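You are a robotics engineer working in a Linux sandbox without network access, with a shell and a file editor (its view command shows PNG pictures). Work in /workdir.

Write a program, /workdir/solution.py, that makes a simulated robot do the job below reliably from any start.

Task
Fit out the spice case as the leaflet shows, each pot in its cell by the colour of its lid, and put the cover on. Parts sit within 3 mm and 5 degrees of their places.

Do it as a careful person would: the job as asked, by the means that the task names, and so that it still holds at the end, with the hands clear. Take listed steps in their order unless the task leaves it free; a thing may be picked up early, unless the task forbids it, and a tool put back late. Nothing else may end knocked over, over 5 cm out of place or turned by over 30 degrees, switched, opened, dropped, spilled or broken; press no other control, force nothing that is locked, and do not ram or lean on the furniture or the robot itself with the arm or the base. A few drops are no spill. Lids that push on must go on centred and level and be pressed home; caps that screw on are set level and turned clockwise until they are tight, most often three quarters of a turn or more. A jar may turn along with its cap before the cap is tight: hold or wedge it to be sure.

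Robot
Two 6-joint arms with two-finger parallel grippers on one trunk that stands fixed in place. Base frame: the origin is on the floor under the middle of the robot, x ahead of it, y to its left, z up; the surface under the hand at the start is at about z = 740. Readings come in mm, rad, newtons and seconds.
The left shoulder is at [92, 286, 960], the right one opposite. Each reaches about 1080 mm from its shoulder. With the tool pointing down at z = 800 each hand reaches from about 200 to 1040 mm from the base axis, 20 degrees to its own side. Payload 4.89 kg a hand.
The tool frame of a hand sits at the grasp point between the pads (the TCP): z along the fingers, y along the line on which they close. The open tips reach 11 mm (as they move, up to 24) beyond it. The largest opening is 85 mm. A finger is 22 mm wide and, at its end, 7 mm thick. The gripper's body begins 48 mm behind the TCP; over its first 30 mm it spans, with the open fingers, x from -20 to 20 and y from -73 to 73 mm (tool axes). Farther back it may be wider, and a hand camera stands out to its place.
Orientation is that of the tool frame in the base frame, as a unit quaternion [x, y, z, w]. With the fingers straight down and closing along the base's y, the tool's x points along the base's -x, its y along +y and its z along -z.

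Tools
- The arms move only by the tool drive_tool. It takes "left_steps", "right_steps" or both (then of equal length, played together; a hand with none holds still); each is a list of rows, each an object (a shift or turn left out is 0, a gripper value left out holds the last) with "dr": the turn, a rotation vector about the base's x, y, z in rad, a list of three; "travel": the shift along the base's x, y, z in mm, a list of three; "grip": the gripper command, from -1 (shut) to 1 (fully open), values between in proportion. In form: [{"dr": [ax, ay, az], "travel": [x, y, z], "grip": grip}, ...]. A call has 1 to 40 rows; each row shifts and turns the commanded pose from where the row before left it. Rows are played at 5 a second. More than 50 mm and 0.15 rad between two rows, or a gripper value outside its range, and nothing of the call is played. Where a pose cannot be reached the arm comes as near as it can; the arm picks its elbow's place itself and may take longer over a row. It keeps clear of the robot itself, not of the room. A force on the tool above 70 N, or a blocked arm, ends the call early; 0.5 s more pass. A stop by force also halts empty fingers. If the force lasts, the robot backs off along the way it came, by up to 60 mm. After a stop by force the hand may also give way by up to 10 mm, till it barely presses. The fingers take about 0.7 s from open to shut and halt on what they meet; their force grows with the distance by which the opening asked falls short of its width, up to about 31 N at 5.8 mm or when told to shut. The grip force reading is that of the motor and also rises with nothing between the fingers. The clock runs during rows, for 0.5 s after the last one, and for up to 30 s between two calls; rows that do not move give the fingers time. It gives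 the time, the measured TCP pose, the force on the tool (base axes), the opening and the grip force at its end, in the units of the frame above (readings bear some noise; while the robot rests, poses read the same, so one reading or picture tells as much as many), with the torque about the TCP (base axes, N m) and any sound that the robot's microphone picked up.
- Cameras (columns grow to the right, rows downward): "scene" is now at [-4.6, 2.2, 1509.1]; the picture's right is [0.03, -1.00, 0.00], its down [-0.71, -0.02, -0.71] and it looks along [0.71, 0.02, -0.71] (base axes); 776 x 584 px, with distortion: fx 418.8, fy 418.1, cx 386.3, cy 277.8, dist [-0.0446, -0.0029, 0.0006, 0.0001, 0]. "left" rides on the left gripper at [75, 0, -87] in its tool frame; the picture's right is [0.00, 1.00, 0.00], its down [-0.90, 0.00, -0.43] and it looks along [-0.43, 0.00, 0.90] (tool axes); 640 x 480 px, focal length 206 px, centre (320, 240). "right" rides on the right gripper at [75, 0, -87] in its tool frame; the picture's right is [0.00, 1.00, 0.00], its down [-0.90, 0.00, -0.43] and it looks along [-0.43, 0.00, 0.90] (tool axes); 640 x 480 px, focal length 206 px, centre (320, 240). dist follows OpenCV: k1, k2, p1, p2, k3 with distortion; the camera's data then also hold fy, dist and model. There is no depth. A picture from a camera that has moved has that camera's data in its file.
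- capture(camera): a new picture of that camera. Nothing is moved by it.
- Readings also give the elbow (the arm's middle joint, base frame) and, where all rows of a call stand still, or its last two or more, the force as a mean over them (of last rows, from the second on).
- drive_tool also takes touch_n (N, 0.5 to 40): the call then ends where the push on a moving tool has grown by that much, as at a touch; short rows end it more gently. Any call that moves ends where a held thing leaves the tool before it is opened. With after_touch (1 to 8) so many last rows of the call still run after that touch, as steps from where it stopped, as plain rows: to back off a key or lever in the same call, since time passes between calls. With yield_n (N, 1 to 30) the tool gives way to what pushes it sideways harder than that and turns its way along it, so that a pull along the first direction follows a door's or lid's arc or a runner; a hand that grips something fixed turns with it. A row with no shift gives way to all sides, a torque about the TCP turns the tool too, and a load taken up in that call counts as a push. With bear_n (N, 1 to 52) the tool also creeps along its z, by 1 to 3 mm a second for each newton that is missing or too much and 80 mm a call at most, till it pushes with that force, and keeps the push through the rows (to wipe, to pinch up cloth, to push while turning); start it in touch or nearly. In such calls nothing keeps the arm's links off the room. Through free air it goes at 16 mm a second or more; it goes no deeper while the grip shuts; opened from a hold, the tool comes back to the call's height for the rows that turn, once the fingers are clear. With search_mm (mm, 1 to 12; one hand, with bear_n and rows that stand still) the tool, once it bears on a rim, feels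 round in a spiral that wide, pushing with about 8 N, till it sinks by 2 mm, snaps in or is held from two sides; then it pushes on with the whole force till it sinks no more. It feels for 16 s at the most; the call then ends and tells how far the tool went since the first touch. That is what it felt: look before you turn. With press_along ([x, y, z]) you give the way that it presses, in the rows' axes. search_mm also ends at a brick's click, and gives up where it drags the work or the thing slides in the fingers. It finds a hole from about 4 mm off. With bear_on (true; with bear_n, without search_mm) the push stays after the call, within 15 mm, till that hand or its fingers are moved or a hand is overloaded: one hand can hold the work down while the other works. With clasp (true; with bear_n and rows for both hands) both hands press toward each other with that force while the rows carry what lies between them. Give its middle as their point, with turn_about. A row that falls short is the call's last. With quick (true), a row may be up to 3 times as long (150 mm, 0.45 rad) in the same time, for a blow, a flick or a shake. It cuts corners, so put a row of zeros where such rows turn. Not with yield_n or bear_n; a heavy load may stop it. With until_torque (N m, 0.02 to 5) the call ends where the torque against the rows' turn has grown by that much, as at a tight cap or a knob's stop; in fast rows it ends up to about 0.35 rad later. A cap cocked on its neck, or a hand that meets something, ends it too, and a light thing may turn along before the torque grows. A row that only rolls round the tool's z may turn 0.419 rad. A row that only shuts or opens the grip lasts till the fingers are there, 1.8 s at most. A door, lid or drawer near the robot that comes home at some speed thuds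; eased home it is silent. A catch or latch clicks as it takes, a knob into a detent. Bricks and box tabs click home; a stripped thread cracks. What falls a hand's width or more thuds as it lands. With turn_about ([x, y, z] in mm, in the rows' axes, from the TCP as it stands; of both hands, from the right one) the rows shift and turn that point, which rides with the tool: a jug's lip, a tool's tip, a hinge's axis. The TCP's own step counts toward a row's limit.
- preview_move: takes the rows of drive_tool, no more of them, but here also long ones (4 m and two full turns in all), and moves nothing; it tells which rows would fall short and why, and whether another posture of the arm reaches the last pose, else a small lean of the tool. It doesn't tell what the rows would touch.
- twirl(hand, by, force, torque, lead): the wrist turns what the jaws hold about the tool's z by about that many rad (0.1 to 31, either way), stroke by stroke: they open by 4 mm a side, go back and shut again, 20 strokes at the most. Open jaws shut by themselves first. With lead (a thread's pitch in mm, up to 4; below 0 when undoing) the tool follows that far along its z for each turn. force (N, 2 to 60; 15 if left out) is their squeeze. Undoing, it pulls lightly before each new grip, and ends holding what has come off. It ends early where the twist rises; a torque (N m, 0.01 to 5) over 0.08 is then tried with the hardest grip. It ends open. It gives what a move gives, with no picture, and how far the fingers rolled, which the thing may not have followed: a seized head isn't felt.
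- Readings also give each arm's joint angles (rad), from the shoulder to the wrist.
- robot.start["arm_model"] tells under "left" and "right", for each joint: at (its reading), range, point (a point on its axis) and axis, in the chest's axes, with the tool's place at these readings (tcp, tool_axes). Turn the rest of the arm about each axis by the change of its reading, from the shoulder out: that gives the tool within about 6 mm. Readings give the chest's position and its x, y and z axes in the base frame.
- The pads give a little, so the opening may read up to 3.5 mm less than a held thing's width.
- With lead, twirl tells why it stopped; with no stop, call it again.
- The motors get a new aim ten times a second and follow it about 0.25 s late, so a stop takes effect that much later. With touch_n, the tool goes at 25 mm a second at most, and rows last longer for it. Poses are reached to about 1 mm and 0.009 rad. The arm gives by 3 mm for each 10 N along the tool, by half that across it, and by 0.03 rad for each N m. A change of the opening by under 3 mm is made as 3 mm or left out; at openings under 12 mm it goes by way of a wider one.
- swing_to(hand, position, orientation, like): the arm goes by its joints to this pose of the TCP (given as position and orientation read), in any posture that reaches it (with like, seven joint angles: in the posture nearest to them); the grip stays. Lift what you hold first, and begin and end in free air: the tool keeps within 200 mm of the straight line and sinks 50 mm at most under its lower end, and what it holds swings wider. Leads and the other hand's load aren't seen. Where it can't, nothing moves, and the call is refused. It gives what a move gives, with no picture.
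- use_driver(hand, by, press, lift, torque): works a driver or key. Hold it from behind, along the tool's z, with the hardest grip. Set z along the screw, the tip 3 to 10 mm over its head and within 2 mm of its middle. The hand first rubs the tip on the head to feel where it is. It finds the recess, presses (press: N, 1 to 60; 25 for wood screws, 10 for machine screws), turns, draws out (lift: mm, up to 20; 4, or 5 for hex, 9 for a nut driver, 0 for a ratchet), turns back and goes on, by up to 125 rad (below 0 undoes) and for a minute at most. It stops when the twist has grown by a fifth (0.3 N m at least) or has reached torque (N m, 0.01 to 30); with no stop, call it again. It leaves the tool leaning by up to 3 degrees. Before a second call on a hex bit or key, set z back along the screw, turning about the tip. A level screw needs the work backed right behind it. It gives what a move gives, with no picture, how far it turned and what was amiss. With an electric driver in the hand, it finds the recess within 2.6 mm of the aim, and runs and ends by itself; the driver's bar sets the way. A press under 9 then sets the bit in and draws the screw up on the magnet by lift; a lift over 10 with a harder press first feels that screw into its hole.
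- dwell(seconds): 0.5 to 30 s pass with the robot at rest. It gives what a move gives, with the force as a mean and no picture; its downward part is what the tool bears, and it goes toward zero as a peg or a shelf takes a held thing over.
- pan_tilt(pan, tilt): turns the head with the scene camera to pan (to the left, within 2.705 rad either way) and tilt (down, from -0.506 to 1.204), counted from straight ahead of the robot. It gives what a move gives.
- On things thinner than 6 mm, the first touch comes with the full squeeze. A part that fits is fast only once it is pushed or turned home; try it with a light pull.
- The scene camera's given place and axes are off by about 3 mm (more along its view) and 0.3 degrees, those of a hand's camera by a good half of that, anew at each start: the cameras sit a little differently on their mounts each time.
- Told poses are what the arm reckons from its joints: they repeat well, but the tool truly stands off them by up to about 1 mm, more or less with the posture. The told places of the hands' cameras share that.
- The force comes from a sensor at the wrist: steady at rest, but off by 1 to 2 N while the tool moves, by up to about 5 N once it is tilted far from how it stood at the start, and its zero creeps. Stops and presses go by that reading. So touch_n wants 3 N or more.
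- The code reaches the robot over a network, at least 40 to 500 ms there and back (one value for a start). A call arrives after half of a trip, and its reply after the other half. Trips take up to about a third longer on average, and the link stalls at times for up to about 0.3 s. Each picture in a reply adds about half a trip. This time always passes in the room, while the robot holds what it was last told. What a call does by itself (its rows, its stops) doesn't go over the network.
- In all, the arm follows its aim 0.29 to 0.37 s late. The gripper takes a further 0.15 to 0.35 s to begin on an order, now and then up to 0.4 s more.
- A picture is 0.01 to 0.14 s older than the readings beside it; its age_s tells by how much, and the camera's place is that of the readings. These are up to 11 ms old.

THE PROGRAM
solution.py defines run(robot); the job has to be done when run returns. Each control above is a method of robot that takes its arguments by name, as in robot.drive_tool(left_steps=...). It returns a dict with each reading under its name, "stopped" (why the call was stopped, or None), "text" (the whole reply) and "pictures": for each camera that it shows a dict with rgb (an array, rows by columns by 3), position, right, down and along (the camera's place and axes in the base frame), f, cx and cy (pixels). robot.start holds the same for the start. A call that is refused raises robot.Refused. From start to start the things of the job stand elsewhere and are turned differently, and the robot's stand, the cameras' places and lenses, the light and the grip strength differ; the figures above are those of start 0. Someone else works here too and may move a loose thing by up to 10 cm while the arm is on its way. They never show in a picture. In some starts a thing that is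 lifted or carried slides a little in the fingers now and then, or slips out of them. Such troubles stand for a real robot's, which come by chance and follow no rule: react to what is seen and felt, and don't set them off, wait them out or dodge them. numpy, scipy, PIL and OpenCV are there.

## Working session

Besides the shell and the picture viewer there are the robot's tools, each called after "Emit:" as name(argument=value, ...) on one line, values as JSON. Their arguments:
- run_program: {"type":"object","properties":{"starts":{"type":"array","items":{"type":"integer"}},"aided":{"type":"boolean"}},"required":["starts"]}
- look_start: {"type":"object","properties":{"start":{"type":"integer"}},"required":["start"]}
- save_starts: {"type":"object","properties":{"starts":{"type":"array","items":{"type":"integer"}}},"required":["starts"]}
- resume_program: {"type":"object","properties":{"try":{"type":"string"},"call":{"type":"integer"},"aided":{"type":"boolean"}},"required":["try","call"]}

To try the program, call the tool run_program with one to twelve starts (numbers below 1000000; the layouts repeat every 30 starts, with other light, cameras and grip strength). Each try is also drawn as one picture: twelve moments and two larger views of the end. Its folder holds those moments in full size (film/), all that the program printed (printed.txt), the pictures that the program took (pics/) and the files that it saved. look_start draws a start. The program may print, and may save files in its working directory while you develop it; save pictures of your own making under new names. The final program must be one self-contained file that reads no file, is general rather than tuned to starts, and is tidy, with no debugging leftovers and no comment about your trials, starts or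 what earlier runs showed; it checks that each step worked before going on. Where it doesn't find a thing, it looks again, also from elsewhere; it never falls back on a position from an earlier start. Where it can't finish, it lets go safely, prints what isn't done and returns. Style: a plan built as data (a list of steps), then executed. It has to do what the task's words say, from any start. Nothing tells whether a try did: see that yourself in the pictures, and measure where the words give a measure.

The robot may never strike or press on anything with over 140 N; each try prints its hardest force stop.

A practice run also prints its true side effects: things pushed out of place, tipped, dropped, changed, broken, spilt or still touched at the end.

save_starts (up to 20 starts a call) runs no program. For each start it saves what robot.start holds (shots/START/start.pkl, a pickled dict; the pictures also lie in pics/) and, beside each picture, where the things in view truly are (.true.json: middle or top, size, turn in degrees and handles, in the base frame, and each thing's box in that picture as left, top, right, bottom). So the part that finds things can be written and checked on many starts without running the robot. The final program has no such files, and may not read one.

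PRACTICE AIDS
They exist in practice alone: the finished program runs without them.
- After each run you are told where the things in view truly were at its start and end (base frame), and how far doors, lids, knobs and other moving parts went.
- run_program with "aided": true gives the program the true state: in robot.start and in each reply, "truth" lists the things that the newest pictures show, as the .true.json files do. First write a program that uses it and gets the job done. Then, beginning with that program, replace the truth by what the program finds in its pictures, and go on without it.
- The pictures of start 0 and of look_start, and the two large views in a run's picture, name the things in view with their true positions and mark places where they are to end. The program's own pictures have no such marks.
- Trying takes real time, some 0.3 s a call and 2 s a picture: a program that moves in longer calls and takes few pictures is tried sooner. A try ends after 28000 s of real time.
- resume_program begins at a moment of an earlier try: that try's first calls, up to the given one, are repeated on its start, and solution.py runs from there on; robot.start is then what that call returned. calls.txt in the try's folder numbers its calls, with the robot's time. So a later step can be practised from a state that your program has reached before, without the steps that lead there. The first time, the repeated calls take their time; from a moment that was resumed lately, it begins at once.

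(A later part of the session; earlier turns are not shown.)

```bash
cd /workdir && sed -n 1,480p src/4_job.py
```

```text
# ---------------------------------------------------------------- the job

LEAFLET = (("red", "orange", "yellow", "green"),       # the lids from above, back row first
           ("teal", "blue", "purple", "pink"),
           ("brown", "black", "grey", "white"))
LEAFLET_FOOT = 90                                      # how far beyond the table's middle it stands


@dataclass
class Grip:
    """How the fingers take hold of one kind of part."""
    width: float                # between the fingers
    opening: float              # of the fingers as they come down
    tips: float                 # the height on the part that the fingertips reach down to
    turns: tuple                # the turns that leave it the same
    places: tuple               # where along it the fingers may take it after a fall
    tilts: tuple                # and how the hand may then be tilted

    def hand(self, x, turn, tilt):
        """The hand's pose in the part's frame."""
        pads = pose(x, 0, self.tips + 8 + abs(tilt) / 10, turn, tilt)
        return pads @ pose(z=fingertip(self.width) - 8)


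@dataclass
class Handling(Grip):
    """How one kind of part is gripped and brought home."""
    seatings: tuple             # the turns in which it may be put into the case
    tilt: float                 # the most that the hand may be tilted for reach
    length: float               # half of it, where its ends have to meet the case
    entry: float                # how far over its seat it begins to engage
    clearance: float            # by how much it may be off there
    home: float                 # from how far over its seat nothing can stop it any more
    play: tuple                 # how far it may have shifted in the fingers
    ledge: tuple = (0, 0)       # how far inward and back from its place it rests without going in
    catches: tuple = ()         # heights over its seat at which it may catch, and if by its sides

    @property
    def pivot(self):
        return 0, 0, self.tips + 12


ALONG = (0, -20, 20, -40, 40, -60, 60, -75, 75, -95, 95)
DIVIDER = dict(width=8, opening=22, tips=14, places=ALONG, tilts=(0, -20, 20), clearance=0.5,
               home=6, play=(8, 0.4, 3, 0.003, 0.04, 0.005))
HANDLING = {
    "long divider": Handling(
        turns=(0, 180), seatings=(0, 180), tilt=30, length=105, entry=44, ledge=(0, 10),
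        catches=((44, True), (36, True), (28, False)), **DIVIDER),
    "short divider": Handling(
        turns=(0,), seatings=(0,), tilt=25, length=81, entry=36, ledge=(11, -10),
        catches=((36, True), (28, False), (18, False)), **DIVIDER),
    "pot": Handling(
        width=42, opening=56, tips=43, turns=tuple(range(0, 360, 15)), places=(0,),
        tilts=(0, -20, 20, -45, 45, 60), seatings=(45, 135, 225, 315), tilt=15, length=0,
        entry=36, clearance=1.2, home=22, play=(4, 0.7, 3, 0.003, 0.01, 1e-4)),
    "tube": Handling(
        width=24, opening=36, tips=7, turns=(0, 180), places=ALONG, tilts=(0,), seatings=(0, 180),
        tilt=10, length=75, entry=14, clearance=1.0, home=5, play=(10, 1, 3, 1e-4, 0.03, 0.01)),
    "cover": Handling(
        width=28, opening=50, tips=52, turns=(0, 180), places=(0,), tilts=(0,), seatings=(0, 180),
        tilt=15, length=110, entry=8, clearance=0.7, home=2.5, play=(3, 1, 3, 0.01, 0.03, 0.05)),
}
# Further grips after a fall, each with the frame that it is given in and the attitude in which
# the thing is then laid on the table.
LYING_GRIPS = {
    "lying pot": (
        (Grip(42, 55, 8, (0, 180), (0, -19, 19), (0, -25, 25, -45, 45)), pose(), pose()),
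        (Grip(66, 79, 8, (90, 270), (0,), (0,)), pose(), pose())),
    "flat divider": (
        (Grip(36, 48, -10, (0, 180), ALONG, (0,)), pose(), pose()),
        (Grip(36, 46, 1.5, (0, 180), ALONG, (0,)), pose(), pose()),
        (Grip(8, 22, 18, (0, 180), ALONG, (0,)), pose(0, 18, 4, roll=90), pose(z=15, roll=-55))),
}


@dataclass
class Step:
    part: str
    place: np.ndarray           # in the case's frame


def build_plan():
    """The leaflet's steps in their order."""
    plan = [Step("long divider", pose(0, y, FLOOR)) for y in LONG_SLOTS]
    plan += [Step("short divider", pose(x, 18.75, FLOOR, 90)) for x in SHORT_SLOTS]
    plan += [Step(colour + " pot", pose(x, y, FLOOR))
             for y, row in zip(CELL_ROWS, LEAFLET) for x, colour in zip(CELL_COLUMNS, row)]
    return plan + [Step("tube", pose(0, TUBE_ROW, CRADLE)), Step("cover", pose(0, 0, RIM))]


@dataclass
class Carry:
    """One way to take a thing from where it is to a place."""
    arm: Arm
    width: float
    opening: float
    pick: np.ndarray            # the hand's pose in the thing's frame
    hold: np.ndarray            # the same once the fingers have squared it up
    turn: float = 0.0           # which of its like turns that frame is given
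    seating: float = 0.0        # the turn in which it is put down
    cost: float = 0.0
    attitude: np.ndarray = None     # how the thing is laid down, if this is no grip from its top
    spot: np.ndarray = None         # where it is laid, if it cannot be righted from this grip


def at_height(matrix, z):
    return shifted(matrix, z=z - matrix[2, 3])


def backed_off(hand, way):
    """A hand's pose raised so that its fingers slide along what is between them."""
    across = hand[:3, 1]
    return shifted(hand, *way * unit((0, 0, 1) - across[2] * across))


def hover_over(thing):
    return max(HOVER, thing.pose[2, 3] + 95)


class Bench:
    """The robot, and what it knows of the things on the table."""

    def __init__(self, robot, plan):
        self.robot = robot
        readings = dict(robot.start)
        self.arms = [Arm(robot, side, readings) for side in ("left", "right")]
        shapes = {shape.kind: shape for shape in (
            long_divider_shape(), short_divider_shape(), tube_shape(), cover_shape())}
        shapes.update({colour + " pot": pot_shape(colour) for colour in LID_COLOURS})
        self.shapes, self.case = shapes, Thing("case", case_shape())
        self.parts = [Thing(step.part, shapes[step.part]) for step in plan]
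        head = robot.start["pictures"]["scene"]
        eye, along = np.asarray(head["position"]), np.asarray(head["along"])
        self.table = table_top(eye + along * (TABLE - eye[2]) / along[2], 300, 800, 0)
        self.head_mount = np.zeros(6)
        self.overview = []                    # the views of the last survey
        self.vacated = []                     # where the held thing could be put back

    @property
    def things(self):
        return [thing for thing in [self.case] + self.parts if thing.pose is not None]

    def take_over(self, arm):
        """Give one arm the room over the table."""
        for other in self.arms:
            if other is not arm:
                other.park()

    def look(self, arm=None):
        """A new view from a hand, or from the head."""
        camera = arm.side if arm else "scene"
        picture = self.robot.capture(camera=camera)["pictures"][camera]
        if not arm:
            return View(picture, self.table, self.head_mount)
        view = View(picture, self.table, arm.mount, arm.opening)
        arm.note_camera(view.told)
        return view

    def look_from(self, arm, hand, opening=None):
        self.take_over(arm)
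        arm.travel(hand, opening)
        return self.look(arm)

    def look_round(self, arm, hand):
        """Views of what is beneath a hand's pose from three sides."""
        heading = arm.posture(hand)[0]
        return [self.look_from(arm, pose(*hand[:3, 3], heading + turn), 85)
                for turn in (-105, 0, 105)]

    def nearest_arm(self, place):
        return min(self.arms, key=lambda arm: norm(arm.shoulder - place[:3, 3]))

    # ------------------------------------------------------------ finding things

    def find_case(self):
        """Find table and case, and learn from the case how each camera truly sits."""
        self.take_over(None)
        scene = self.look()
        self.table = find_table(scene, self.table.pose[:2, 3]) or self.table
        score, guess = search([scene], self.case.shape, TABLE, self.table.pose[:2, 3], 600, step=4)[0]
        if score < 0.15:
            raise Trouble("the case is not in sight")
        self.case.inspected = False
        for arm in sorted(self.arms, key=lambda arm: norm(arm.shoulder - guess[:3, 3])):
            high = pose(*guess[:2, 3], HOVER + 70, arm.posture(guess)[0], -12)
            views = [self.look_from(arm, high, 85)]
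            views += self.look_round(arm, at_height(high, HOVER - 12))
            if not self.case.inspected:
                self.face_case(views, guess)
            fit(views, self.case, reaches=(8, 5, 3, 2, 2, 2), calibrate=True)
            if min(fit([view], self.case, play=[1e-4] * 6, reaches=(2,)) for view in views) < 0.6:
                arm.mount[:] = 0
                raise Trouble("the views of the case do not agree")
            guess = self.case.pose
        rough = Thing("case", self.case.shape, self.case.pose)
        if fit([scene], rough, reaches=(8, 5, 3, 2)) > 0.4:
            error = (self.case.pose - rough.pose)[:3, 3]
            self.head_mount[:3] += error @ scene.camera[:3, :3]

    def face_case(self, views, guess):
        """Settle which side of the case is its front, by its proportions and its slots."""
        place = search(views, self.case.shape, TABLE, guess[:2, 3], 130, step=2)[0][1]
        ranking = []
        for turn in (0, 90, 180, 270):
            self.case.pose = place @ pose(yaw=turn)
            support = fit(views[:1], self.case, reaches=(8, 5, 3, 2))
            ranking.append((slot_darkness(views, self.case.pose) + support, self.case.pose))
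        ranking = best_first(ranking)
        if ranking[0][0] < ranking[1][0] + 0.05:
            raise Trouble("it is not clear which side of the case is its front")
        self.case.pose, self.case.inspected = ranking[0][1], True

    def track_case(self, *views):
        """Bring the case, and what sits in it, up to date with new views."""
        case, before = self.case, self.case.pose
        fitted = [part for part in self.parts if part.fitted]
        dividers = [part for part in fitted if "divider" in part.name]
        for part in self.things:
            if part.name == "cover" and part.covers(before[:3, 3]):
                if part.pose[2, 3] < CLEAR - 25:          # its frame hides the case
                    return True
                dividers = []

        def attempt(start):
            case.move_to(at_height(start, TABLE), fitted)
            start, hiding = case.pose, [thing for thing in self.things if thing not in dividers]
            support = fit(views, case, hiding[1:], (3, 3, 0.3, 1e-4, 1e-4, 0.02), riders=dividers)
            found = case.pose
            case.move_to(start, dividers)
            return support, found

        support, found = attempt(before)
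        if support < 0.7:
            yaws = yaw_of(before) + np.arange(-40, 41, 2.0)
            guess = search(views, case.shape, TABLE, before[:2, 3], 140, yaws, 2)[0][1]
            support, found = max((support, found), attempt(guess), key=lambda pair: pair[0])
        case.move_to(found if support > 0.5 else before, fitted)
        return support > 0.5

    def survey(self, shift):
        """Look over the whole table with all cameras and find every part that is still loose."""
        x, y = self.table.pose[:2, 3]
        views = []
        for arm, (back, out) in product(self.arms, ((250, 130), (80, 320), (250, 430))):
            aside = np.sign(arm.shoulder[1]) * out + shift
            hand = pose(x - back - abs(shift) / 3, y + aside, TABLE + 290, pitch=-8)
            views.append(self.look_from(arm, hand, 85))
        self.take_over(None)
        self.overview = views + [self.look()]
        if not self.track_case(*views):
            raise Trouble("the case is not where it was")
        loose = [part for part in self.parts if not part.fitted]
        plain = [part for part in loose if not part.misses and not part.is_stray]
        for part in loose:
            part.lose()
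            part.shape, part.inspected = self.shapes[part.name], False
        self.pick_out(plain, 0.25)
        self.pick_out(plain, 0.2)
        for part in sorted(loose, key=plain.__contains__):
            if part.pose is None:
                self.seek(part)
        self.pick_out(loose, 0.1)

    def pick_out(self, parts, least):
        """Find in the overview those of some parts that stand upright and show with some merit."""
        def way_gone(part, seen):
            return np.inf if part.last_seen is None else norm((seen.pose - part.last_seen)[:3, 3])

        def claimant(seen):
            alike = [part for part in parts if part.pose is None and part.shape is seen.shape]
            return min(alike, key=lambda part: way_gone(part, seen), default=None)

        missing, found = [part.shape for part in parts if part.pose is None], []
        for shape in dict.fromkeys(missing):
            for merit, seen in sightings(self.overview, shape, self.table.pose[:2, 3], 680,
                                         2 * missing.count(shape) + 1, self.things, step=3, reach=3):
                unmoved = way_gone(claimant(seen), seen) < 6
                if merit + 0.12 * unmoved > least:
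                    found.append((merit + unmoved, seen))
        for _, seen in best_first(found):
            if claimant(seen) and self.has_room(seen, self.things):
                claimant(seen).pose = seen.pose

    def strays(self, views, part, centre, radius, count, step, reach):
        """Where and how a missing part may lie, by some views; each sighting with its merit."""
        others = self.things
        alike = [other for other in others if other.shape.tone is part.shape.tone]
        views, shape = [view.without(alike) for view in views], self.shapes[part.name].stray
        found = stray_sightings(views, shape, centre[:2, 3], radius, count, others, step, reach)
        return [(merit, seen) for merit, seen in found if merit > 0.1 and self.has_room(seen, others)]

    def hunches(self, part):
        """Places that are worth a close look for a missing part, the likeliest first."""
        if part.last_seen is not None:
            yield part.last_seen
        for centre, radius in (part.last_seen, 200), (self.table.pose, 680):
            if centre is not None:
                for _, seen in self.strays(self.overview, part, centre, radius, 5, 4, 3):
                    yield seen.pose

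    def seek(self, part):
        """Find a part that may lie anyhow, by looking closely wherever it might be."""
        part.lose()
        visited, found = [], [(0.2, None)]
        for place in self.hunches(part):
            while len(visited) < 6 and all(apart(place, other) > 50 for other in visited):
                visited.append(place)
                over = pose(min(place[0, 3], self.table.pose[0, 3]), place[1, 3], HOVER + 35)
                views = self.look_round(self.nearest_arm(place), over)
                for merit, seen in self.strays(views, part, place, 110, 3, 2.5, 5)[:1]:
                    if apart(seen.pose, place) <= 50:
                        found = best_first(found + [(merit, seen)])
                    place = seen.pose
            if found[0][0] > 0.27:
                break
        if found[0][1]:
            self.adopt(part, found[0][1])

    def adopt(self, part, seen):
        """Take a sighting for a part; what nearly stands in the usual way, or lies flat, does so."""
        stray, plain = seen.shape, self.shapes[part.name]
        part.shape, part.pose, part.inspected = stray, seen.pose, True
        rests = [(plain, stray.standing, level) for level in plain.levels] + [(stray, pose(), 0)]
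        for shape, frame, level in () if self.case.covers(seen.pose[:3, 3]) else rests:
            place = pose(z=TABLE + level, yaw=yaw_of(seen.pose @ frame)) @ inv(frame)
            x, y, _ = apply(seen.pose, stray.pivot) - apply(place, stray.pivot)
            resting = Thing(part.name, stray, shifted(place, x, y))
            if slant_of(seen.pose @ frame) < 12 and np.abs(resting.spine - seen.spine)[:, 2].max() < 5:
                part.shape, part.pose, part.inspected = shape, resting.pose @ frame, shape is stray
                return

    def has_room(self, thing, others):
        """Whether a thing can be where it is seen: over the table, not afloat, clear of others."""
        borne = thing.pose[2, 3] < TABLE + 32 or any(o.covers(thing.spine).any() for o in others)
        return (borne and self.table.covers(thing.pose[:3, 3])
                and not any(overlap(thing, other) for other in others))

    def confirm(self, views, thing):
        """Measure a loose thing in close views; look round it if it is no longer there."""
        shape, others = thing.shape, [other for other in self.things if other is not thing]
        near = yaw_of(thing.pose) + np.arange(-6, 7, 1.5) if shape.period else None
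        rounds = (12 * len(views), len(views), 1, near), (140, 4, 2, None)
        if thing.is_stray:
            play, rounds = (*(3 - 2.5 * np.abs(thing.pose[2, :3])), 0.02, 0.02, 0.02), ()
            if fit(views, thing, others, play, (6, 3, 2, 2), shape.pivot) > 0.35:
                return
        levels = sorted(np.add(TABLE, shape.levels), key=lambda z: abs(z - thing.pose[2, 3]))
        for radius, count, step, yaws in rounds:
            for merit, seen in sightings(views, shape, thing.pose[:2, 3], radius, count, others,
                                         step, 8, yaws, levels[:len(views)]):
                if merit > 0.16 and self.has_room(seen, others):
                    turn = yaw_of(seen.pose) - yaw_of(thing.pose)
                    thing.pose = seen.pose @ pose(yaw=wrap(turn, shape.period or 1e-6) - turn)
                    return
        thing.misses += (thing.pose,)
        thing.lose()
        raise Trouble(f"the {thing.name} is not where it was")

    def inspect(self, thing):
        """See from the side how high a long thing lies, which way up, and which way round."""
        arm = self.nearest_arm(thing.pose)
        heading = arm.posture(thing.pose)[0]
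        yaw = heading + wrap(yaw_of(thing.pose) + 90 - heading, 180)
        over = pose(*thing.pose[:2, 3], hover_over(thing), yaw)
        tilt = pose(pitch=0 if arm.reaches(over) else -15)
        views = [self.look_from(arm, over @ pose(-50) @ tilt)]
        for back in (0, -140):
            views.append(self.look_from(arm, over @ pose(-back) @ tilt))
            self.confirm(views, thing)
            turned_round = Thing(thing.name, thing.shape, thing.pose @ pose(yaw=180))
            upside_down, verdict = thing.as_stray(180), 1
            if "divider" in thing.name:
                if evidence(views, thing, (upside_down, thing.as_stray()), self.things) > 0.5:
                    return self.adopt(thing, upside_down)
            if thing.name == "short divider":
                verdict = evidence(views, thing, (thing, turned_round), self.things)
            if abs(verdict) > 0.5:
                thing.pose, thing.inspected = (thing if verdict > 0 else turned_round).pose, True
                return None
        thing.misses += (thing.pose,)
        raise Trouble("the ends of a short divider cannot be told apart")

    # ------------------------------------------------------------ choosing how

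    def seen_through(self, points):
        """The share of some points behind which a view of the survey shows the bare table."""
        return np.max([bare_table(view.colours(points)) * view.shows(points)
                       for view in self.overview], 0).mean()

    def has_way(self, thing, shift, margin):
        """Whether the room that a thing would newly take up after a shift is free."""
        points = apply(thing.pose, thing.shape.footprint) + shift
        fresh = points[thing.distance(points) > 3]
        return not len(fresh) or (
            all(other.distance(fresh).min() > margin for other in self.things if other is not thing)
            and (fresh[:, 2].min() > TABLE + 55 or self.seen_through(fresh) > 0.9))

    def room(self, hand, opening, thing):
        """The least gap between a hand at a pose and all things but one."""
        points = apply(hand, hand_points(opening))
        return min([other.distance(points).min() for other in self.things
                    if other is not thing and apart(other.pose, hand) < 320], default=50)

    def allows(self, arm, hand, opening, thing):
        """Whether an arm can come down to a pose, clear of the things, the table and, where
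        the hand is tilted, the leaflet on the far half of the table."""
        camera, wrist = apply(hand, [(-95, 0, 75), (0, 0, 150)])
        return (camera[2] > TABLE + 30 and wrist[0] < max(hand[0, 3] + 30, self.table.pose[0, 3] + LEAFLET_FOOT)
                and arm.reaches(hand, 10) and arm.reaches(shifted(hand, z=100))
                and apply(hand, hand_points(opening))[:, 2].min() > TABLE
                and self.room(hand, opening, thing) > 1)

    def ledge(self, how, goal):
        """Where, beside its place, a part can rest on top of the case."""
        place, (inward, back) = inv(self.case.pose) @ goal, how.ledge
        return self.case.pose @ at_height(shifted(place, -np.copysign(inward, place[0, 3] - 1), back), LINER)

    def plan_carry(self, arm, thing, start, goal, seatings):
        """The plainest grip with which an arm can take a thing at start and put it at goal."""
        how = HANDLING[thing.shape.kind]
        flips = (0, 180) if len(how.turns) == 1 else (0,)
        leans = (0, -4, 4, -8, 8) if "divider" in thing.name else (0,)

        def strain(hand, part):
            raised = shifted(hand, z=CLEAR - part[2, 3])
            if not (arm.reaches(hand) and arm.reaches(raised)):
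                return np.inf
            _, spare, twist = arm.posture(raised)
            return (twist / 100) ** 2 + ramp(spare, 20, 0)

        best, stops = None, (goal, self.ledge(how, goal))
        for tilt in sorted(np.arange(-how.tilt, how.tilt + 1, 5), key=abs):
            for flip in flips:
                if best and best.cost < abs(tilt):
                    return best
                hold = how.hand(0, flip, tilt)
                put_cost, seating = min((max(strain(at @ pose(yaw=turn) @ hold, at) for at in stops), turn)
                                        for turn in seatings)
                for turn, lean in product(how.turns, leans) if put_cost < np.inf else ():
                    pick = pose(z=5, roll=lean) @ pose(z=-5) @ hold
                    hand = start @ pose(yaw=turn) @ pick
                    cost = abs(tilt) + 4 * abs(lean) + put_cost + strain(hand, start)
                    if cost < (best.cost if best else np.inf):
                        gap = self.room(hand, how.opening, thing)
                        cost += 12 * ramp(gap, 14, 0) ** 2
                        if gap > 1.5 + 2 * len(thing.misses) and cost < (best.cost if best else np.inf):
                            best = Carry(arm, how.width, how.opening, pick, hold, turn, seating, cost)
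        return best

    def best_carry(self, thing, start, goal, seatings):
        ways = [self.plan_carry(arm, thing, start, goal, seatings) for arm in self.arms]
        return min(filter(None, ways), key=lambda way: way.cost, default=None)

    def free_spots(self, thing):
        """Places on the bare table, in easy reach of both arms, where a thing can stand."""
        step = 4
        grid = square_grid(self.table.pose[:2, 3], 700, step)
        ground = np.dstack([grid, np.full(grid.shape[:2], TABLE + 10)])
        planes = [view.level(grid, TABLE) for view in self.overview]
        bare = np.max([bare_table(cv2.blur(rgb, (2, 2))) * seen for rgb, seen in planes], 0) > 0.5
        bare &= self.table.covers(ground, -25) & (grid[..., 0] < self.table.pose[0, 3] + LEAFLET_FOOT)
        for other in self.things:
            bare &= ~other.covers(ground, 3)
        room = step * cv2.distanceTransform(np.uint8(bare), cv2.DIST_L2, 5)
        farthest = np.max([norm(grid - arm.shoulder[:2], axis=-1) for arm in self.arms], 0)
        extent, is_round, spots = thing.shape.extent, thing.shape.kind == "pot", []
        for yaw in (0,) if is_round else range(0, 180, 15):
            ground_plan = np.abs(square_grid((0, 0), norm(extent), step) @ pose(yaw=yaw)[:2, :2])
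            gap = cv2.erode(room, np.uint8((ground_plan <= extent).all(-1)))
            gap = np.minimum(gap, room - 20)
            merit = np.where(gap > 6, np.minimum(gap, 35) - 0.3 * np.maximum(farthest - 850, 0)
                             - 0.02 * norm(grid - self.case.pose[:2, 3], axis=-1), -np.inf)
            for _ in range(8 if is_round else 2):
                peak = np.unravel_index(merit.argmax(), merit.shape)
                if merit[peak] > -50:
                    spots.append((merit[peak], pose(*grid[peak], TABLE, yaw)))
                merit[norm(grid - grid[peak], axis=-1) < 40] = -np.inf
        return [spot for _, spot in best_first(spots)]
```

```bash
cd /workdir && sed -n 481,968p src/4_job.py
```

```text
    def plan_relay(self, thing, goal, limit):
        """A carry to a spot from which the other arm takes the thing on more easily."""
        how = HANDLING[thing.shape.kind]
        for spot in self.free_spots(thing)[:8]:
            first = self.best_carry(thing, thing.pose, spot, how.turns)
            second = self.best_carry(thing, spot, goal, how.seatings)
            if first and second and first.arm is not second.arm and second.cost < limit:
                return first, spot
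        return None

    # ------------------------------------------------------------ handling things

    def pick_up(self, thing, carry):
        """Grip a thing and lift it clear.  Returns False if it turns out to have been moved."""
        arm = carry.arm
        expected = thing.pose = thing.pose @ pose(yaw=carry.turn)
        over = at_height(expected @ carry.pick, hover_over(thing))
        self.confirm([self.look_from(arm, over, carry.opening)], thing)
        hand = thing.pose @ carry.pick
        if (apart(expected, thing.pose) > 8 or norm(turn_between(expected, thing.pose)) > 0.15
                or not arm.reaches(hand, 2)):
            thing.inspected = False
            return False
        poised = backed_off(hand, max(32, over[2, 3] - 25 - hand[2, 3]))
        arm.move(poised, pace=SLOW)
        thing.misses += (hand,)
        try:
            arm.grasp(hand, carry.width)
        except Trouble:
            arm.move(poised, pace=SLOW)
            raise
        thing.misses = ()
        self.vacated = [thing.pose] if thing.pose[2, 3] < TABLE + RACK - 3 else []
        off = (inv(thing.pose) @ arm.hand - carry.pick)[:3, 3] * (1 - np.abs(carry.hold[:3, 1]))
        arm.hold(thing, arm.hand @ inv(shifted(carry.hold, *off)))
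        return True

    def way_up(self, thing):
        """The shifts that raise a thing to the height of travel.  From the table's edge it is
        drawn in as soon as there is room."""
        foot, shift = apply(thing.pose, thing.shape.footprint), np.zeros(3)
        inward = np.array([(9, 0, 0), (7, 7, 0), (7, -7, 0)])
        for rise in np.linspace(0, CLEAR - thing.pose[2, 3], 10)[1:]:
            shift = np.array([*shift[:2], rise])
            yield shift
            while shift[0] < 70 and not self.table.covers(foot + shift - (55, 0, 0)).all():
                steps = [step for step in inward if self.has_way(thing, shift + 1.6 * step, 5)]
                if not steps:
                    break
                shift = shift + steps[0]
                yield shift

    def bring_over(self, arm, goal):
        """Carry the held thing over a place; long things turn only on the robot's side of it."""
        if arm.held.pose[2, 3] < CLEAR - 10:
            arm.move(*(shifted(arm.aim, *shift) for shift in self.way_up(arm.held)), pace=SLOW)
        target = at_height(goal, CLEAR) @ inv(arm.grip)
        waypoints = [target]
        if arm.held.shape.extent[0] > 50 and apart(arm.aim, target) > 50:
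            limit = self.case.pose[0, 3] - 30
            waypoints[:0] = [shifted(end, x=min(limit - end[0, 3], 0)) for end in (arm.aim, target)]
        arm.move(*waypoints, pace=STEADY, settle=2)

    def measure_held(self, arm, view, squared=False):
        """See how a thing sits in the fingers; unless just squared, it may have slid or swung."""
        thing, how = arm.held, HANDLING[arm.held.shape.kind]
        taken = arm.hand @ arm.first_grip

        def attempt(start, play, doubt):
            thing.pose = start
            foot = [Thing("foot", pot_foot_shape(), start)] if thing.shape.kind == "pot" else []
            support = fit([view], thing, (), play, (12, 6, 3, 2, 2), how.pivot, foot)
            return support - doubt - 0.15 * (thing.pose[2, 3] > taken[2, 3] + 2.5), thing.pose

        ranking = [attempt(taken, np.multiply(how.play, (1, 1, 0.1, 1, 0.1, 1)), 0)]
        if not squared and ranking[0][0] < 0.9:
            for slide, swing in product((0, 5, 10, 15, 20), (0, -7, 7)):
                start = turned(shifted(taken, z=-slide), how.pivot, pitch=swing)
                ranking.append(attempt(start, how.play, 0.1 + 0.005 * abs(swing)))
        support, place = max(ranking, key=lambda pair: pair[0])
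        if support > 0.35:
            arm.grip = inv(arm.hand) @ place
        thing.pose = arm.hand @ arm.grip
        if support <= 0.35:
            raise Trouble(f"the {thing.name} does not sit in the fingers as it should")

    def measure_swing(self, arm):
        """By how much the held thing has swung in the fingers since it was last measured."""
        held = arm.held
        probe = Thing(held.name, held.shape, held.pose)
        fit([self.look(arm)], probe, (), (1e-4, 0.3, 1e-4, 1e-4, 0.1, 0.003), (6, 3, 2),
            HANDLING[held.shape.kind].pivot)
        return np.degrees(turn_between(held.pose, probe.pose) @ held.pose[:3, 1])

    def allow_for_slide(self, arm, top):
        """A held thing that touches down higher than the top beneath it has slid by that much."""
        if arm.held.pose[2, 3] > top + 2.5:
            arm.hold(arm.held, at_height(arm.held.pose, top))

    def square_up(self, arm, ledge):
        """Press a divider on top of the case, so that it sits level and at a known height."""
        thing = arm.held
        arm.move(at_height(ledge, CLEAR - 20) @ inv(arm.grip), pace=SLOW)
        if not arm.move(shifted(ledge, z=-9) @ inv(arm.grip), pace=CREEP, touch=9):
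            raise Trouble(f"the {thing.name} did not meet the case")
        slope = np.degrees(np.arcsin(thing.pose[2, 0]))
        level = turned(thing.pose, HANDLING[thing.shape.kind].pivot, pitch=slope)
        arm.hold(thing, at_height(level, ledge[2, 3]))
        arm.move(shifted(ledge, z=16) @ inv(arm.grip), pace=SLOW, settle=1)

    def line_up(self, arm, target):
        """Bring the held thing to a pose, making up for what the arm falls short by."""
        how = HANDLING[arm.held.shape.kind]
        wanted = target @ inv(arm.grip)
        arm.move(wanted, pace=CREEP, settle=3)
        for tolerance in how.clearance * np.array([0.5, 0.5, 0.6, 0.7, 0.8, 1.0]):
            miss = inv(target) @ arm.held.pose
            askew = abs(miss[1, 0]) * how.length > 2 * tolerance
            if np.abs(miss[:2, 3]).max() < tolerance and not askew:
                break
            x, y = 0.5 * (target - arm.held.pose)[:2, 3]
            aim = nudge(np.array([x, y, 0, 0, 0, -0.5 * miss[1, 0] * askew]), wanted[:3, 3]) @ arm.aim
            arm.move(shifted(aim, z=2), aim, pace=CREEP, settle=3)

    def feel_in(self, arm, goal):
        """Lower a divider a little past each edge that can catch it.  A caught end pushes back
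        or swings up.  Returns that end (1 or -1; 0 for none) and whether its side was caught."""
        free_force, free_moment = arm.force, arm.moment
        for height, sideways in HANDLING[arm.held.shape.kind].catches:
            drop = arm.held.pose[2, 3] - (goal[2, 3] + height - 5)
            stopped = arm.move(shifted(arm.aim, z=-drop), pace=CREEP, touch=14, settle=4)
            tipping = (arm.moment - free_moment) @ goal[:3, 1]
            swing = self.measure_swing(arm) if arm.held.name == "long divider" else 0
            if stopped or (arm.force - free_force)[2] + 10 * abs(tipping) > 3 or abs(swing) > 1.3:
                return (1 if 10 * tipping + swing < 0 else -1), sideways
        return 0, False

    def lower(self, arm, goal):
        """Lower the held thing till it rests on something; returns its height over the goal."""
        arm.move(shifted(arm.aim, z=goal[2, 3] - arm.held.pose[2, 3] - 6), pace=CREEP, touch=6)
        return arm.held.pose[2, 3] - goal[2, 3]

    def let_go(self, arm):
        width = arm.opening
        arm.held = None
        arm.set_opening(width + 9)
        free = backed_off(arm.aim, 30)
        arm.move(free, at_height(free, max(HOVER, free[2, 3] + 10)), pace=SLOW, settle=1)

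    def set_down(self, arm, spot):
        thing = arm.held
        self.bring_over(arm, spot)
        if not thing.is_stray:
            with suppress(Trouble):
                self.measure_held(arm, self.look(arm))
        arm.move(at_height(spot, CLEAR - 5) @ inv(arm.grip), pace=SLOW)
        blocked = arm.move(shifted(spot, z=8) @ inv(arm.grip), pace=5, touch=4)
        if blocked or self.lower(arm, spot) > 5:
            raise Trouble(f"something is in the way where the {thing.name} was to stand")
        self.let_go(arm)

    def sight(self, arm, squared=False):
        """Measure the held thing and the case in one picture; tells if the case has kept still."""
        view, before = self.look(arm), self.case.pose
        self.measure_held(arm, view, squared)
        if not self.track_case(view):
            raise Trouble("the case is not where it was")
        return apart(before, self.case.pose) < 6

    def come_down(self, arm, place):
        """Bring the held thing to just over its place, both measured anew; returns that place."""
        how = HANDLING[arm.held.shape.kind]
        for _ in range(5):
            self.bring_over(arm, self.case.pose @ place)
            if not self.sight(arm):
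                continue
            goal = self.case.pose @ place
            if how.catches:
                self.square_up(arm, self.ledge(how, goal))
            else:
                arm.move(at_height(goal, CLEAR - 10) @ inv(arm.grip), pace=SLOW)
            if arm.move(shifted(goal, z=how.entry + 8) @ inv(arm.grip), pace=5, touch=4):
                self.allow_for_slide(arm, goal[2, 3] + how.entry)
            elif self.sight(arm, squared=bool(how.catches)):
                return self.case.pose @ place
        raise Trouble(f"the {arm.held.name} does not come down to its place")

    def slot_in(self, arm, place):
        """Work a divider into its slots, aiming each new try away from what caught the last."""
        how = HANDLING[arm.held.shape.kind]
        along, aside = 0.0, {-1: 0.0, 1: 0.0}
        sidesteps = {end: cycle((0.7, -0.7, 1.4, -1.4, 0)) for end in aside}
        for _ in range(9):
            goal = self.come_down(arm, place)
            twist = np.degrees((aside[1] - aside[-1]) / (2 * how.length))
            self.line_up(arm, goal @ pose(along, (aside[1] + aside[-1]) / 2, how.entry + 3, twist))
            end, sideways = self.feel_in(arm, goal)
            if sideways:
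                aside[end] = next(sidesteps[end])
            elif end:
                along -= 0.6 * end
            elif self.lower(arm, goal) < 2:
                return
        raise Trouble(f"the {arm.held.name} does not go home")

    def set_in(self, arm, place):
        """Set the held thing into its place, trying a little to each side if it catches."""
        thing, how = arm.held, HANDLING[arm.held.shape.kind]
        for shift in (0, 0), (0, 0), (0, 1), (0, -1), (1, 0), (-1, 0):
            goal = self.come_down(arm, place)
            self.line_up(arm, goal @ pose(*1.5 * how.clearance * np.array(shift), how.entry + 3))
            if self.lower(arm, goal) < 2:
                return
            self.allow_for_slide(arm, goal[2, 3] + how.entry)
            self.sight(arm)
            if thing.pose[2, 3] - goal[2, 3] < how.home:
                return
        raise Trouble(f"the {thing.name} does not go home")

    def check_seat(self, arm, thing, place):
        """Whether a thing is seen in its place in the case, from here or from another side."""
        over = pose(*arm.aim[:3, 3], arm.posture(arm.aim)[0])
        for turn in (None, 0, 90, -90):
            view = self.look(arm) if turn is None else self.look_from(arm, over @ pose(yaw=turn), 85)
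            self.track_case(view)
            goal = thing.pose = self.case.pose @ place
            support = fit([view], thing, self.things, play=(3, 3, 1.5, 0.01, 0.02, 0.02))
            seen, thing.pose = thing.pose, goal
            if (support > 0.4 and apart(seen, goal) < 3 and norm(turn_between(goal, seen)) < 0.08
                    and abs(seen - goal)[2, 3] < min(HANDLING[thing.shape.kind].home, 6)):
                return True
        return False

    def put_in(self, arm, place):
        """Bring the held thing home and let go; take it again if it is not seen to sit there."""
        thing, how = arm.held, HANDLING[arm.held.shape.kind]
        insert = self.slot_in if how.catches else self.set_in
        for last in (False, True):
            insert(arm, place)
            hand = arm.aim
            self.let_go(arm)
            thing.fitted = True
            if self.check_seat(arm, thing, place):
                return
            if last:
                print(f"The {thing.name} was felt to go home, but no picture bears that out.")
                return
            arm.travel(at_height(hand, arm.aim[2, 3]), how.width + 9)
            arm.grasp(hand, how.width)
            arm.hold(thing, thing.pose)

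    def landings(self, arm):
        """Places where an arm can set down what it holds, each turned as suits the arm best."""
        def strain(place):
            hand = place @ inv(arm.grip)
            return (arm.posture(hand)[2] / 100) ** 2 + 3 * hand[0, 2]

        thing = arm.held
        turns = range(0, 360, 15 if thing.shape.kind == "pot" else 180)
        for spot in self.vacated + self.free_spots(thing):
            places = [spot @ pose(yaw=turn) for turn in turns]
            places = [place for place in places
                      if self.allows(arm, place @ inv(arm.grip), arm.opening + 9, thing)]
            if places:
                yield min(places, key=strain)

    def free_hands(self):
        """Set down whatever is still held, and take both hands out of the way."""
        for arm in self.arms:
            for place in islice(self.landings(arm), 6) if arm.held else ():
                with suppress(Trouble):
                    self.set_down(arm, place)
                if not arm.held:
                    break
            if arm.held:
                raise Trouble(f"there is no room to set the {arm.held.name} down")
        self.take_over(None)

    # ------------------------------------------------------------ what has fallen

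    def grips_on(self, thing, place):
        """Every grip that an arm can get on a stray thing at a place."""
        grips = [(HANDLING[self.shapes[thing.name].kind], thing.shape.standing, None)]
        grips += LYING_GRIPS.get(thing.shape.kind, ())
        for (grip, frame, attitude), arm in product(grips, self.arms):
            for x, turn, tilt in product(grip.places, {*grip.turns, grip.turns[0] + 180}, grip.tilts):
                pick = frame @ grip.hand(x, turn, tilt)
                hand = place @ pick
                if (abs(x) < thing.shape.extent[0] and slant_of(hand) < 50
                        and self.allows(arm, hand, grip.opening, thing)):
                    cost = (slant_of(hand) / 15 + 10 * abs(hand[2, 1]) + abs(tilt) / 10
                            + abs(x) / 30 + grip.tips / 8 + (arm.posture(hand)[2] / 80) ** 2
                            - min(self.room(hand, grip.opening, thing), 8)
                            - 12 * self.seen_through(apply(hand, tip_points(grip.opening)))
                            + sum(20 * ramp(apart(hand, miss), 35, 0) for miss in thing.misses))
                    yield Carry(arm, grip.width, grip.opening, pick, pick, cost=cost, attitude=attitude)

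    @staticmethod
    def can_right(thing, carry):
        """Whether a thing can be turned upright from a grip, if need be with the other hand."""
        top_inward = carry.pick[1, 1] * np.sign(carry.arm.shoulder[1]) < -0.5
        return carry.attitude is None or ("divider" in thing.name and top_inward)

    def hand_over(self, giver):
        """Pass a divider that is held by its edges to the other hand, which takes its faces."""
        taker, thing = next(arm for arm in self.arms if arm is not giver), giver.held
        how, side = HANDLING[thing.name], np.sign(giver.shoulder[1])
        meeting = pose(self.table.pose[0, 3] - 190, 0, TABLE + 150, roll=-45 * side)
        giver.move(at_height(giver.aim, meeting[2, 3]), meeting, pace=STEADY, settle=2)
        held_at = inv(giver.grip)[0, 3]
        upright = thing.pose @ thing.shape.standing
        hand = upright @ how.hand(held_at - np.copysign(60, held_at), 90 + 90 * side, 0)
        taker.travel(hand @ pose(z=60), how.opening + 6)
        try:
            taker.grasp(hand, how.width)
        except Trouble:
            taker.move(hand @ pose(z=60), taker.home)
            raise
        giver.held = None
        taker.hold(thing, thing.pose)
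        giver.set_opening(56)
        giver.move(giver.aim @ pose(z=60), pace=SLOW)
        giver.park()
        return taker

    def plan_rescue(self, thing):
        """The best grip from which a stray thing is righted, or laid where that can be done."""
        @cache
        def suits(index):
            return any(self.can_right(thing, way) for way in self.grips_on(thing, spots[index]))

        spots = [spot @ pose(yaw=turn) for spot in self.free_spots(thing) for turn in (0, 180)]
        for carry in sorted(self.grips_on(thing, thing.pose),
                            key=lambda way: way.cost - 15 * self.can_right(thing, way)):
            if self.can_right(thing, carry):
                return carry
            for index, spot in enumerate(spots):
                carry.spot = spot @ carry.attitude
                if self.allows(carry.arm, carry.spot @ carry.pick, carry.opening, thing) and suits(index):
                    return carry
        return None

    def plan_drag(self, thing):
        """A way to draw a stray thing, under the shut fingers, to where it can be gripped."""
        body = max(thing.shape.solids, key=lambda solid: solid.half[0])
        middle, yaw = apply(thing.pose, body.middle), yaw_of(thing.pose)
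        top = middle[2] + body.half[1:] @ np.abs(thing.pose[2, 1:3])
        hands = [pose(*middle[:2], top + fingertip(0), yaw + turn) for turn in (0, 90, 180, 270)]
        for length, turn in sorted(product((25, 45, 70, 110), range(0, 360, 45)),
                                   key=lambda way: way[0] * (2.5 if way[1] % 180 else 1)):
            shift = pose(yaw=yaw + turn)[:3, 0] * length
            stages = [shift * share for share in (0, 0.3, 0.65, 1)]
            if (all(self.has_way(thing, stage, -1) for stage in stages)
                    and self.table.covers(middle + shift, -30)
                    and any(self.grips_on(thing, shifted(thing.pose, *0.7 * shift)))):
                for arm, hand in sorted(product(self.arms, hands),
                                        key=lambda pair: abs(pair[0].posture(pair[1])[2])):
                    if all(self.allows(arm, shifted(hand, *stage), 0, thing) for stage in stages):
                        return arm, hand, shift
        return None

    def drag(self, arm, hand, shift):
        self.take_over(arm)
        arm.travel(at_height(hand, max(HOVER, hand[2, 3] + 50)), 0)
        arm.move(shifted(hand, z=20), pace=SLOW)
        if arm.move(shifted(hand, z=-12), pace=CREEP, touch=4):
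            arm.move(shifted(arm.aim, *shift), pace=4, bear_n=6)
        arm.move(shifted(arm.aim, z=50), pace=SLOW)

    def hindrance(self, thing):
        """A loose part that keeps the fingers from a stray thing."""
        near = [(thing.distance(other.spine).min(), other, other.pose) for other in self.things[1:]
                if not other.fitted and not other.is_stray]
        try:
            for gap, other, _ in sorted(near, key=lambda entry: entry[0]):
                other.pose = None
                if gap < 90 and any(self.grips_on(thing, thing.pose)):
                    return other
        finally:
            for _, other, place in near:
                other.pose = place
        raise Trouble(f"the {thing.name} lies where the fingers cannot get at it")

    def move_aside(self, thing, stray):
        """Stand a part well away from a stray one."""
        if len(thing.shape.levels) > 1 and not thing.inspected:
            return self.inspect(thing)
        for spot in self.free_spots(thing):
            if not stray.covers(spot[:3, 3], 60 + thing.shape.extent[1]):
                carry = self.best_carry(thing, thing.pose, spot, HANDLING[thing.shape.kind].turns)
                if carry:
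                    if self.pick_up(thing, carry):
                        self.set_down(carry.arm, spot @ pose(yaw=carry.seating))
                    return None
        raise Trouble(f"the {thing.name} cannot be moved out of the way")

    def stand_up(self, thing, carry):
        """Put a stray thing back on its foot, or first lay it where there is room to do so."""
        arm = carry.arm
        with suppress(Trouble):
            self.pick_up(thing, carry)
        if not arm.held:
            return
        self.vacated = []
        arm.move(shifted(arm.aim, z=max(CLEAR + 10 - thing.spine[:, 2].min(), 15)), pace=SLOW)
        if carry.spot is not None:
            self.set_down(arm, carry.spot)
            return
        if carry.attitude is not None:
            arm = self.hand_over(arm)
        upright = thing.pose @ thing.shape.standing
        thing.shape = self.shapes[thing.name]
        arm.hold(thing, upright @ pose(yaw=yaw_of(inv(upright) @ arm.hand)))
        self.free_hands()

    def recover(self, stray):
        """Do the next thing that helps a stray part to its foot."""
        if not stray.inspected:
            return self.seek(stray)
        stray.inspected = False
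        if carry := self.plan_rescue(stray):
            return self.stand_up(stray, carry)
        if way := self.plan_drag(stray):
            return self.drag(*way)
        return self.move_aside(self.hindrance(stray), stray)

    # ------------------------------------------------------------ the steps

    def carry_out(self, step):
        """Do one step of the plan, and see that it is done."""
        for _ in range(20):
            goal = self.case.pose @ step.place
            if any(part.fitted and part.name == step.part and apart(part.pose, goal) < 9
                   for part in self.parts):
                return
            loose = [part for part in self.things if part.name == step.part and not part.fitted]
            if not loose:
                raise Trouble(f"no {step.part} is in sight")
            thing = min(loose, key=lambda part: (not part.is_stray, part.pose[2, 3] > TABLE + 9,
                                                 part.pose[0, 3]))
            if len(thing.shape.levels) > 1 and not thing.inspected:
                self.inspect(thing)
            if thing.is_stray:
                self.recover(thing)
                continue
            how = HANDLING[thing.shape.kind]
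            carry = self.best_carry(thing, thing.pose, goal, how.seatings)
            awkward = not carry or carry.cost > 0.7 * how.tilt + 4
            relay = awkward and self.plan_relay(thing, goal, carry.cost - 4 if carry else np.inf)
            if relay:
                carry, spot = relay
                if self.pick_up(thing, carry):
                    self.set_down(carry.arm, spot @ pose(yaw=carry.seating))
            elif not carry:                   # hemmed in: get it out by any grip, as after a fall
                stray = thing.as_stray()
                thing.shape, thing.pose, thing.inspected = stray.shape, stray.pose, True
            elif self.pick_up(thing, carry):
                self.put_in(carry.arm, step.place @ pose(yaw=carry.seating))
        raise Trouble(f"the {step.part} does not stay where it is seen")

    def see_through(self, step):
        """Carry a step out; after any trouble look over the table anew, each time from elsewhere."""
        for shift in (0, 20, -60, 60, -20, 90, -90, 40, -40, 10):
            try:
                if shift or not self.overview:
                    self.free_hands()
                    if not self.overview:
                        self.find_case()
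                    self.survey(shift)
                self.carry_out(step)
                return True
            except Trouble as trouble:
                print(f"Trouble with the {step.part}: {trouble}.")
        return False


def run(robot):
    plan = build_plan()
    bench = Bench(robot, plan)
    undone = list(dropwhile(bench.see_through, plan))
    try:
        bench.free_hands()
    except Trouble as trouble:
        print(f"The hands are not clear: {trouble}.")
    if undone:
        print("Not done:", ", ".join(step.part for step in undone))
    else:
        print("The case is fitted out and covered.")
```

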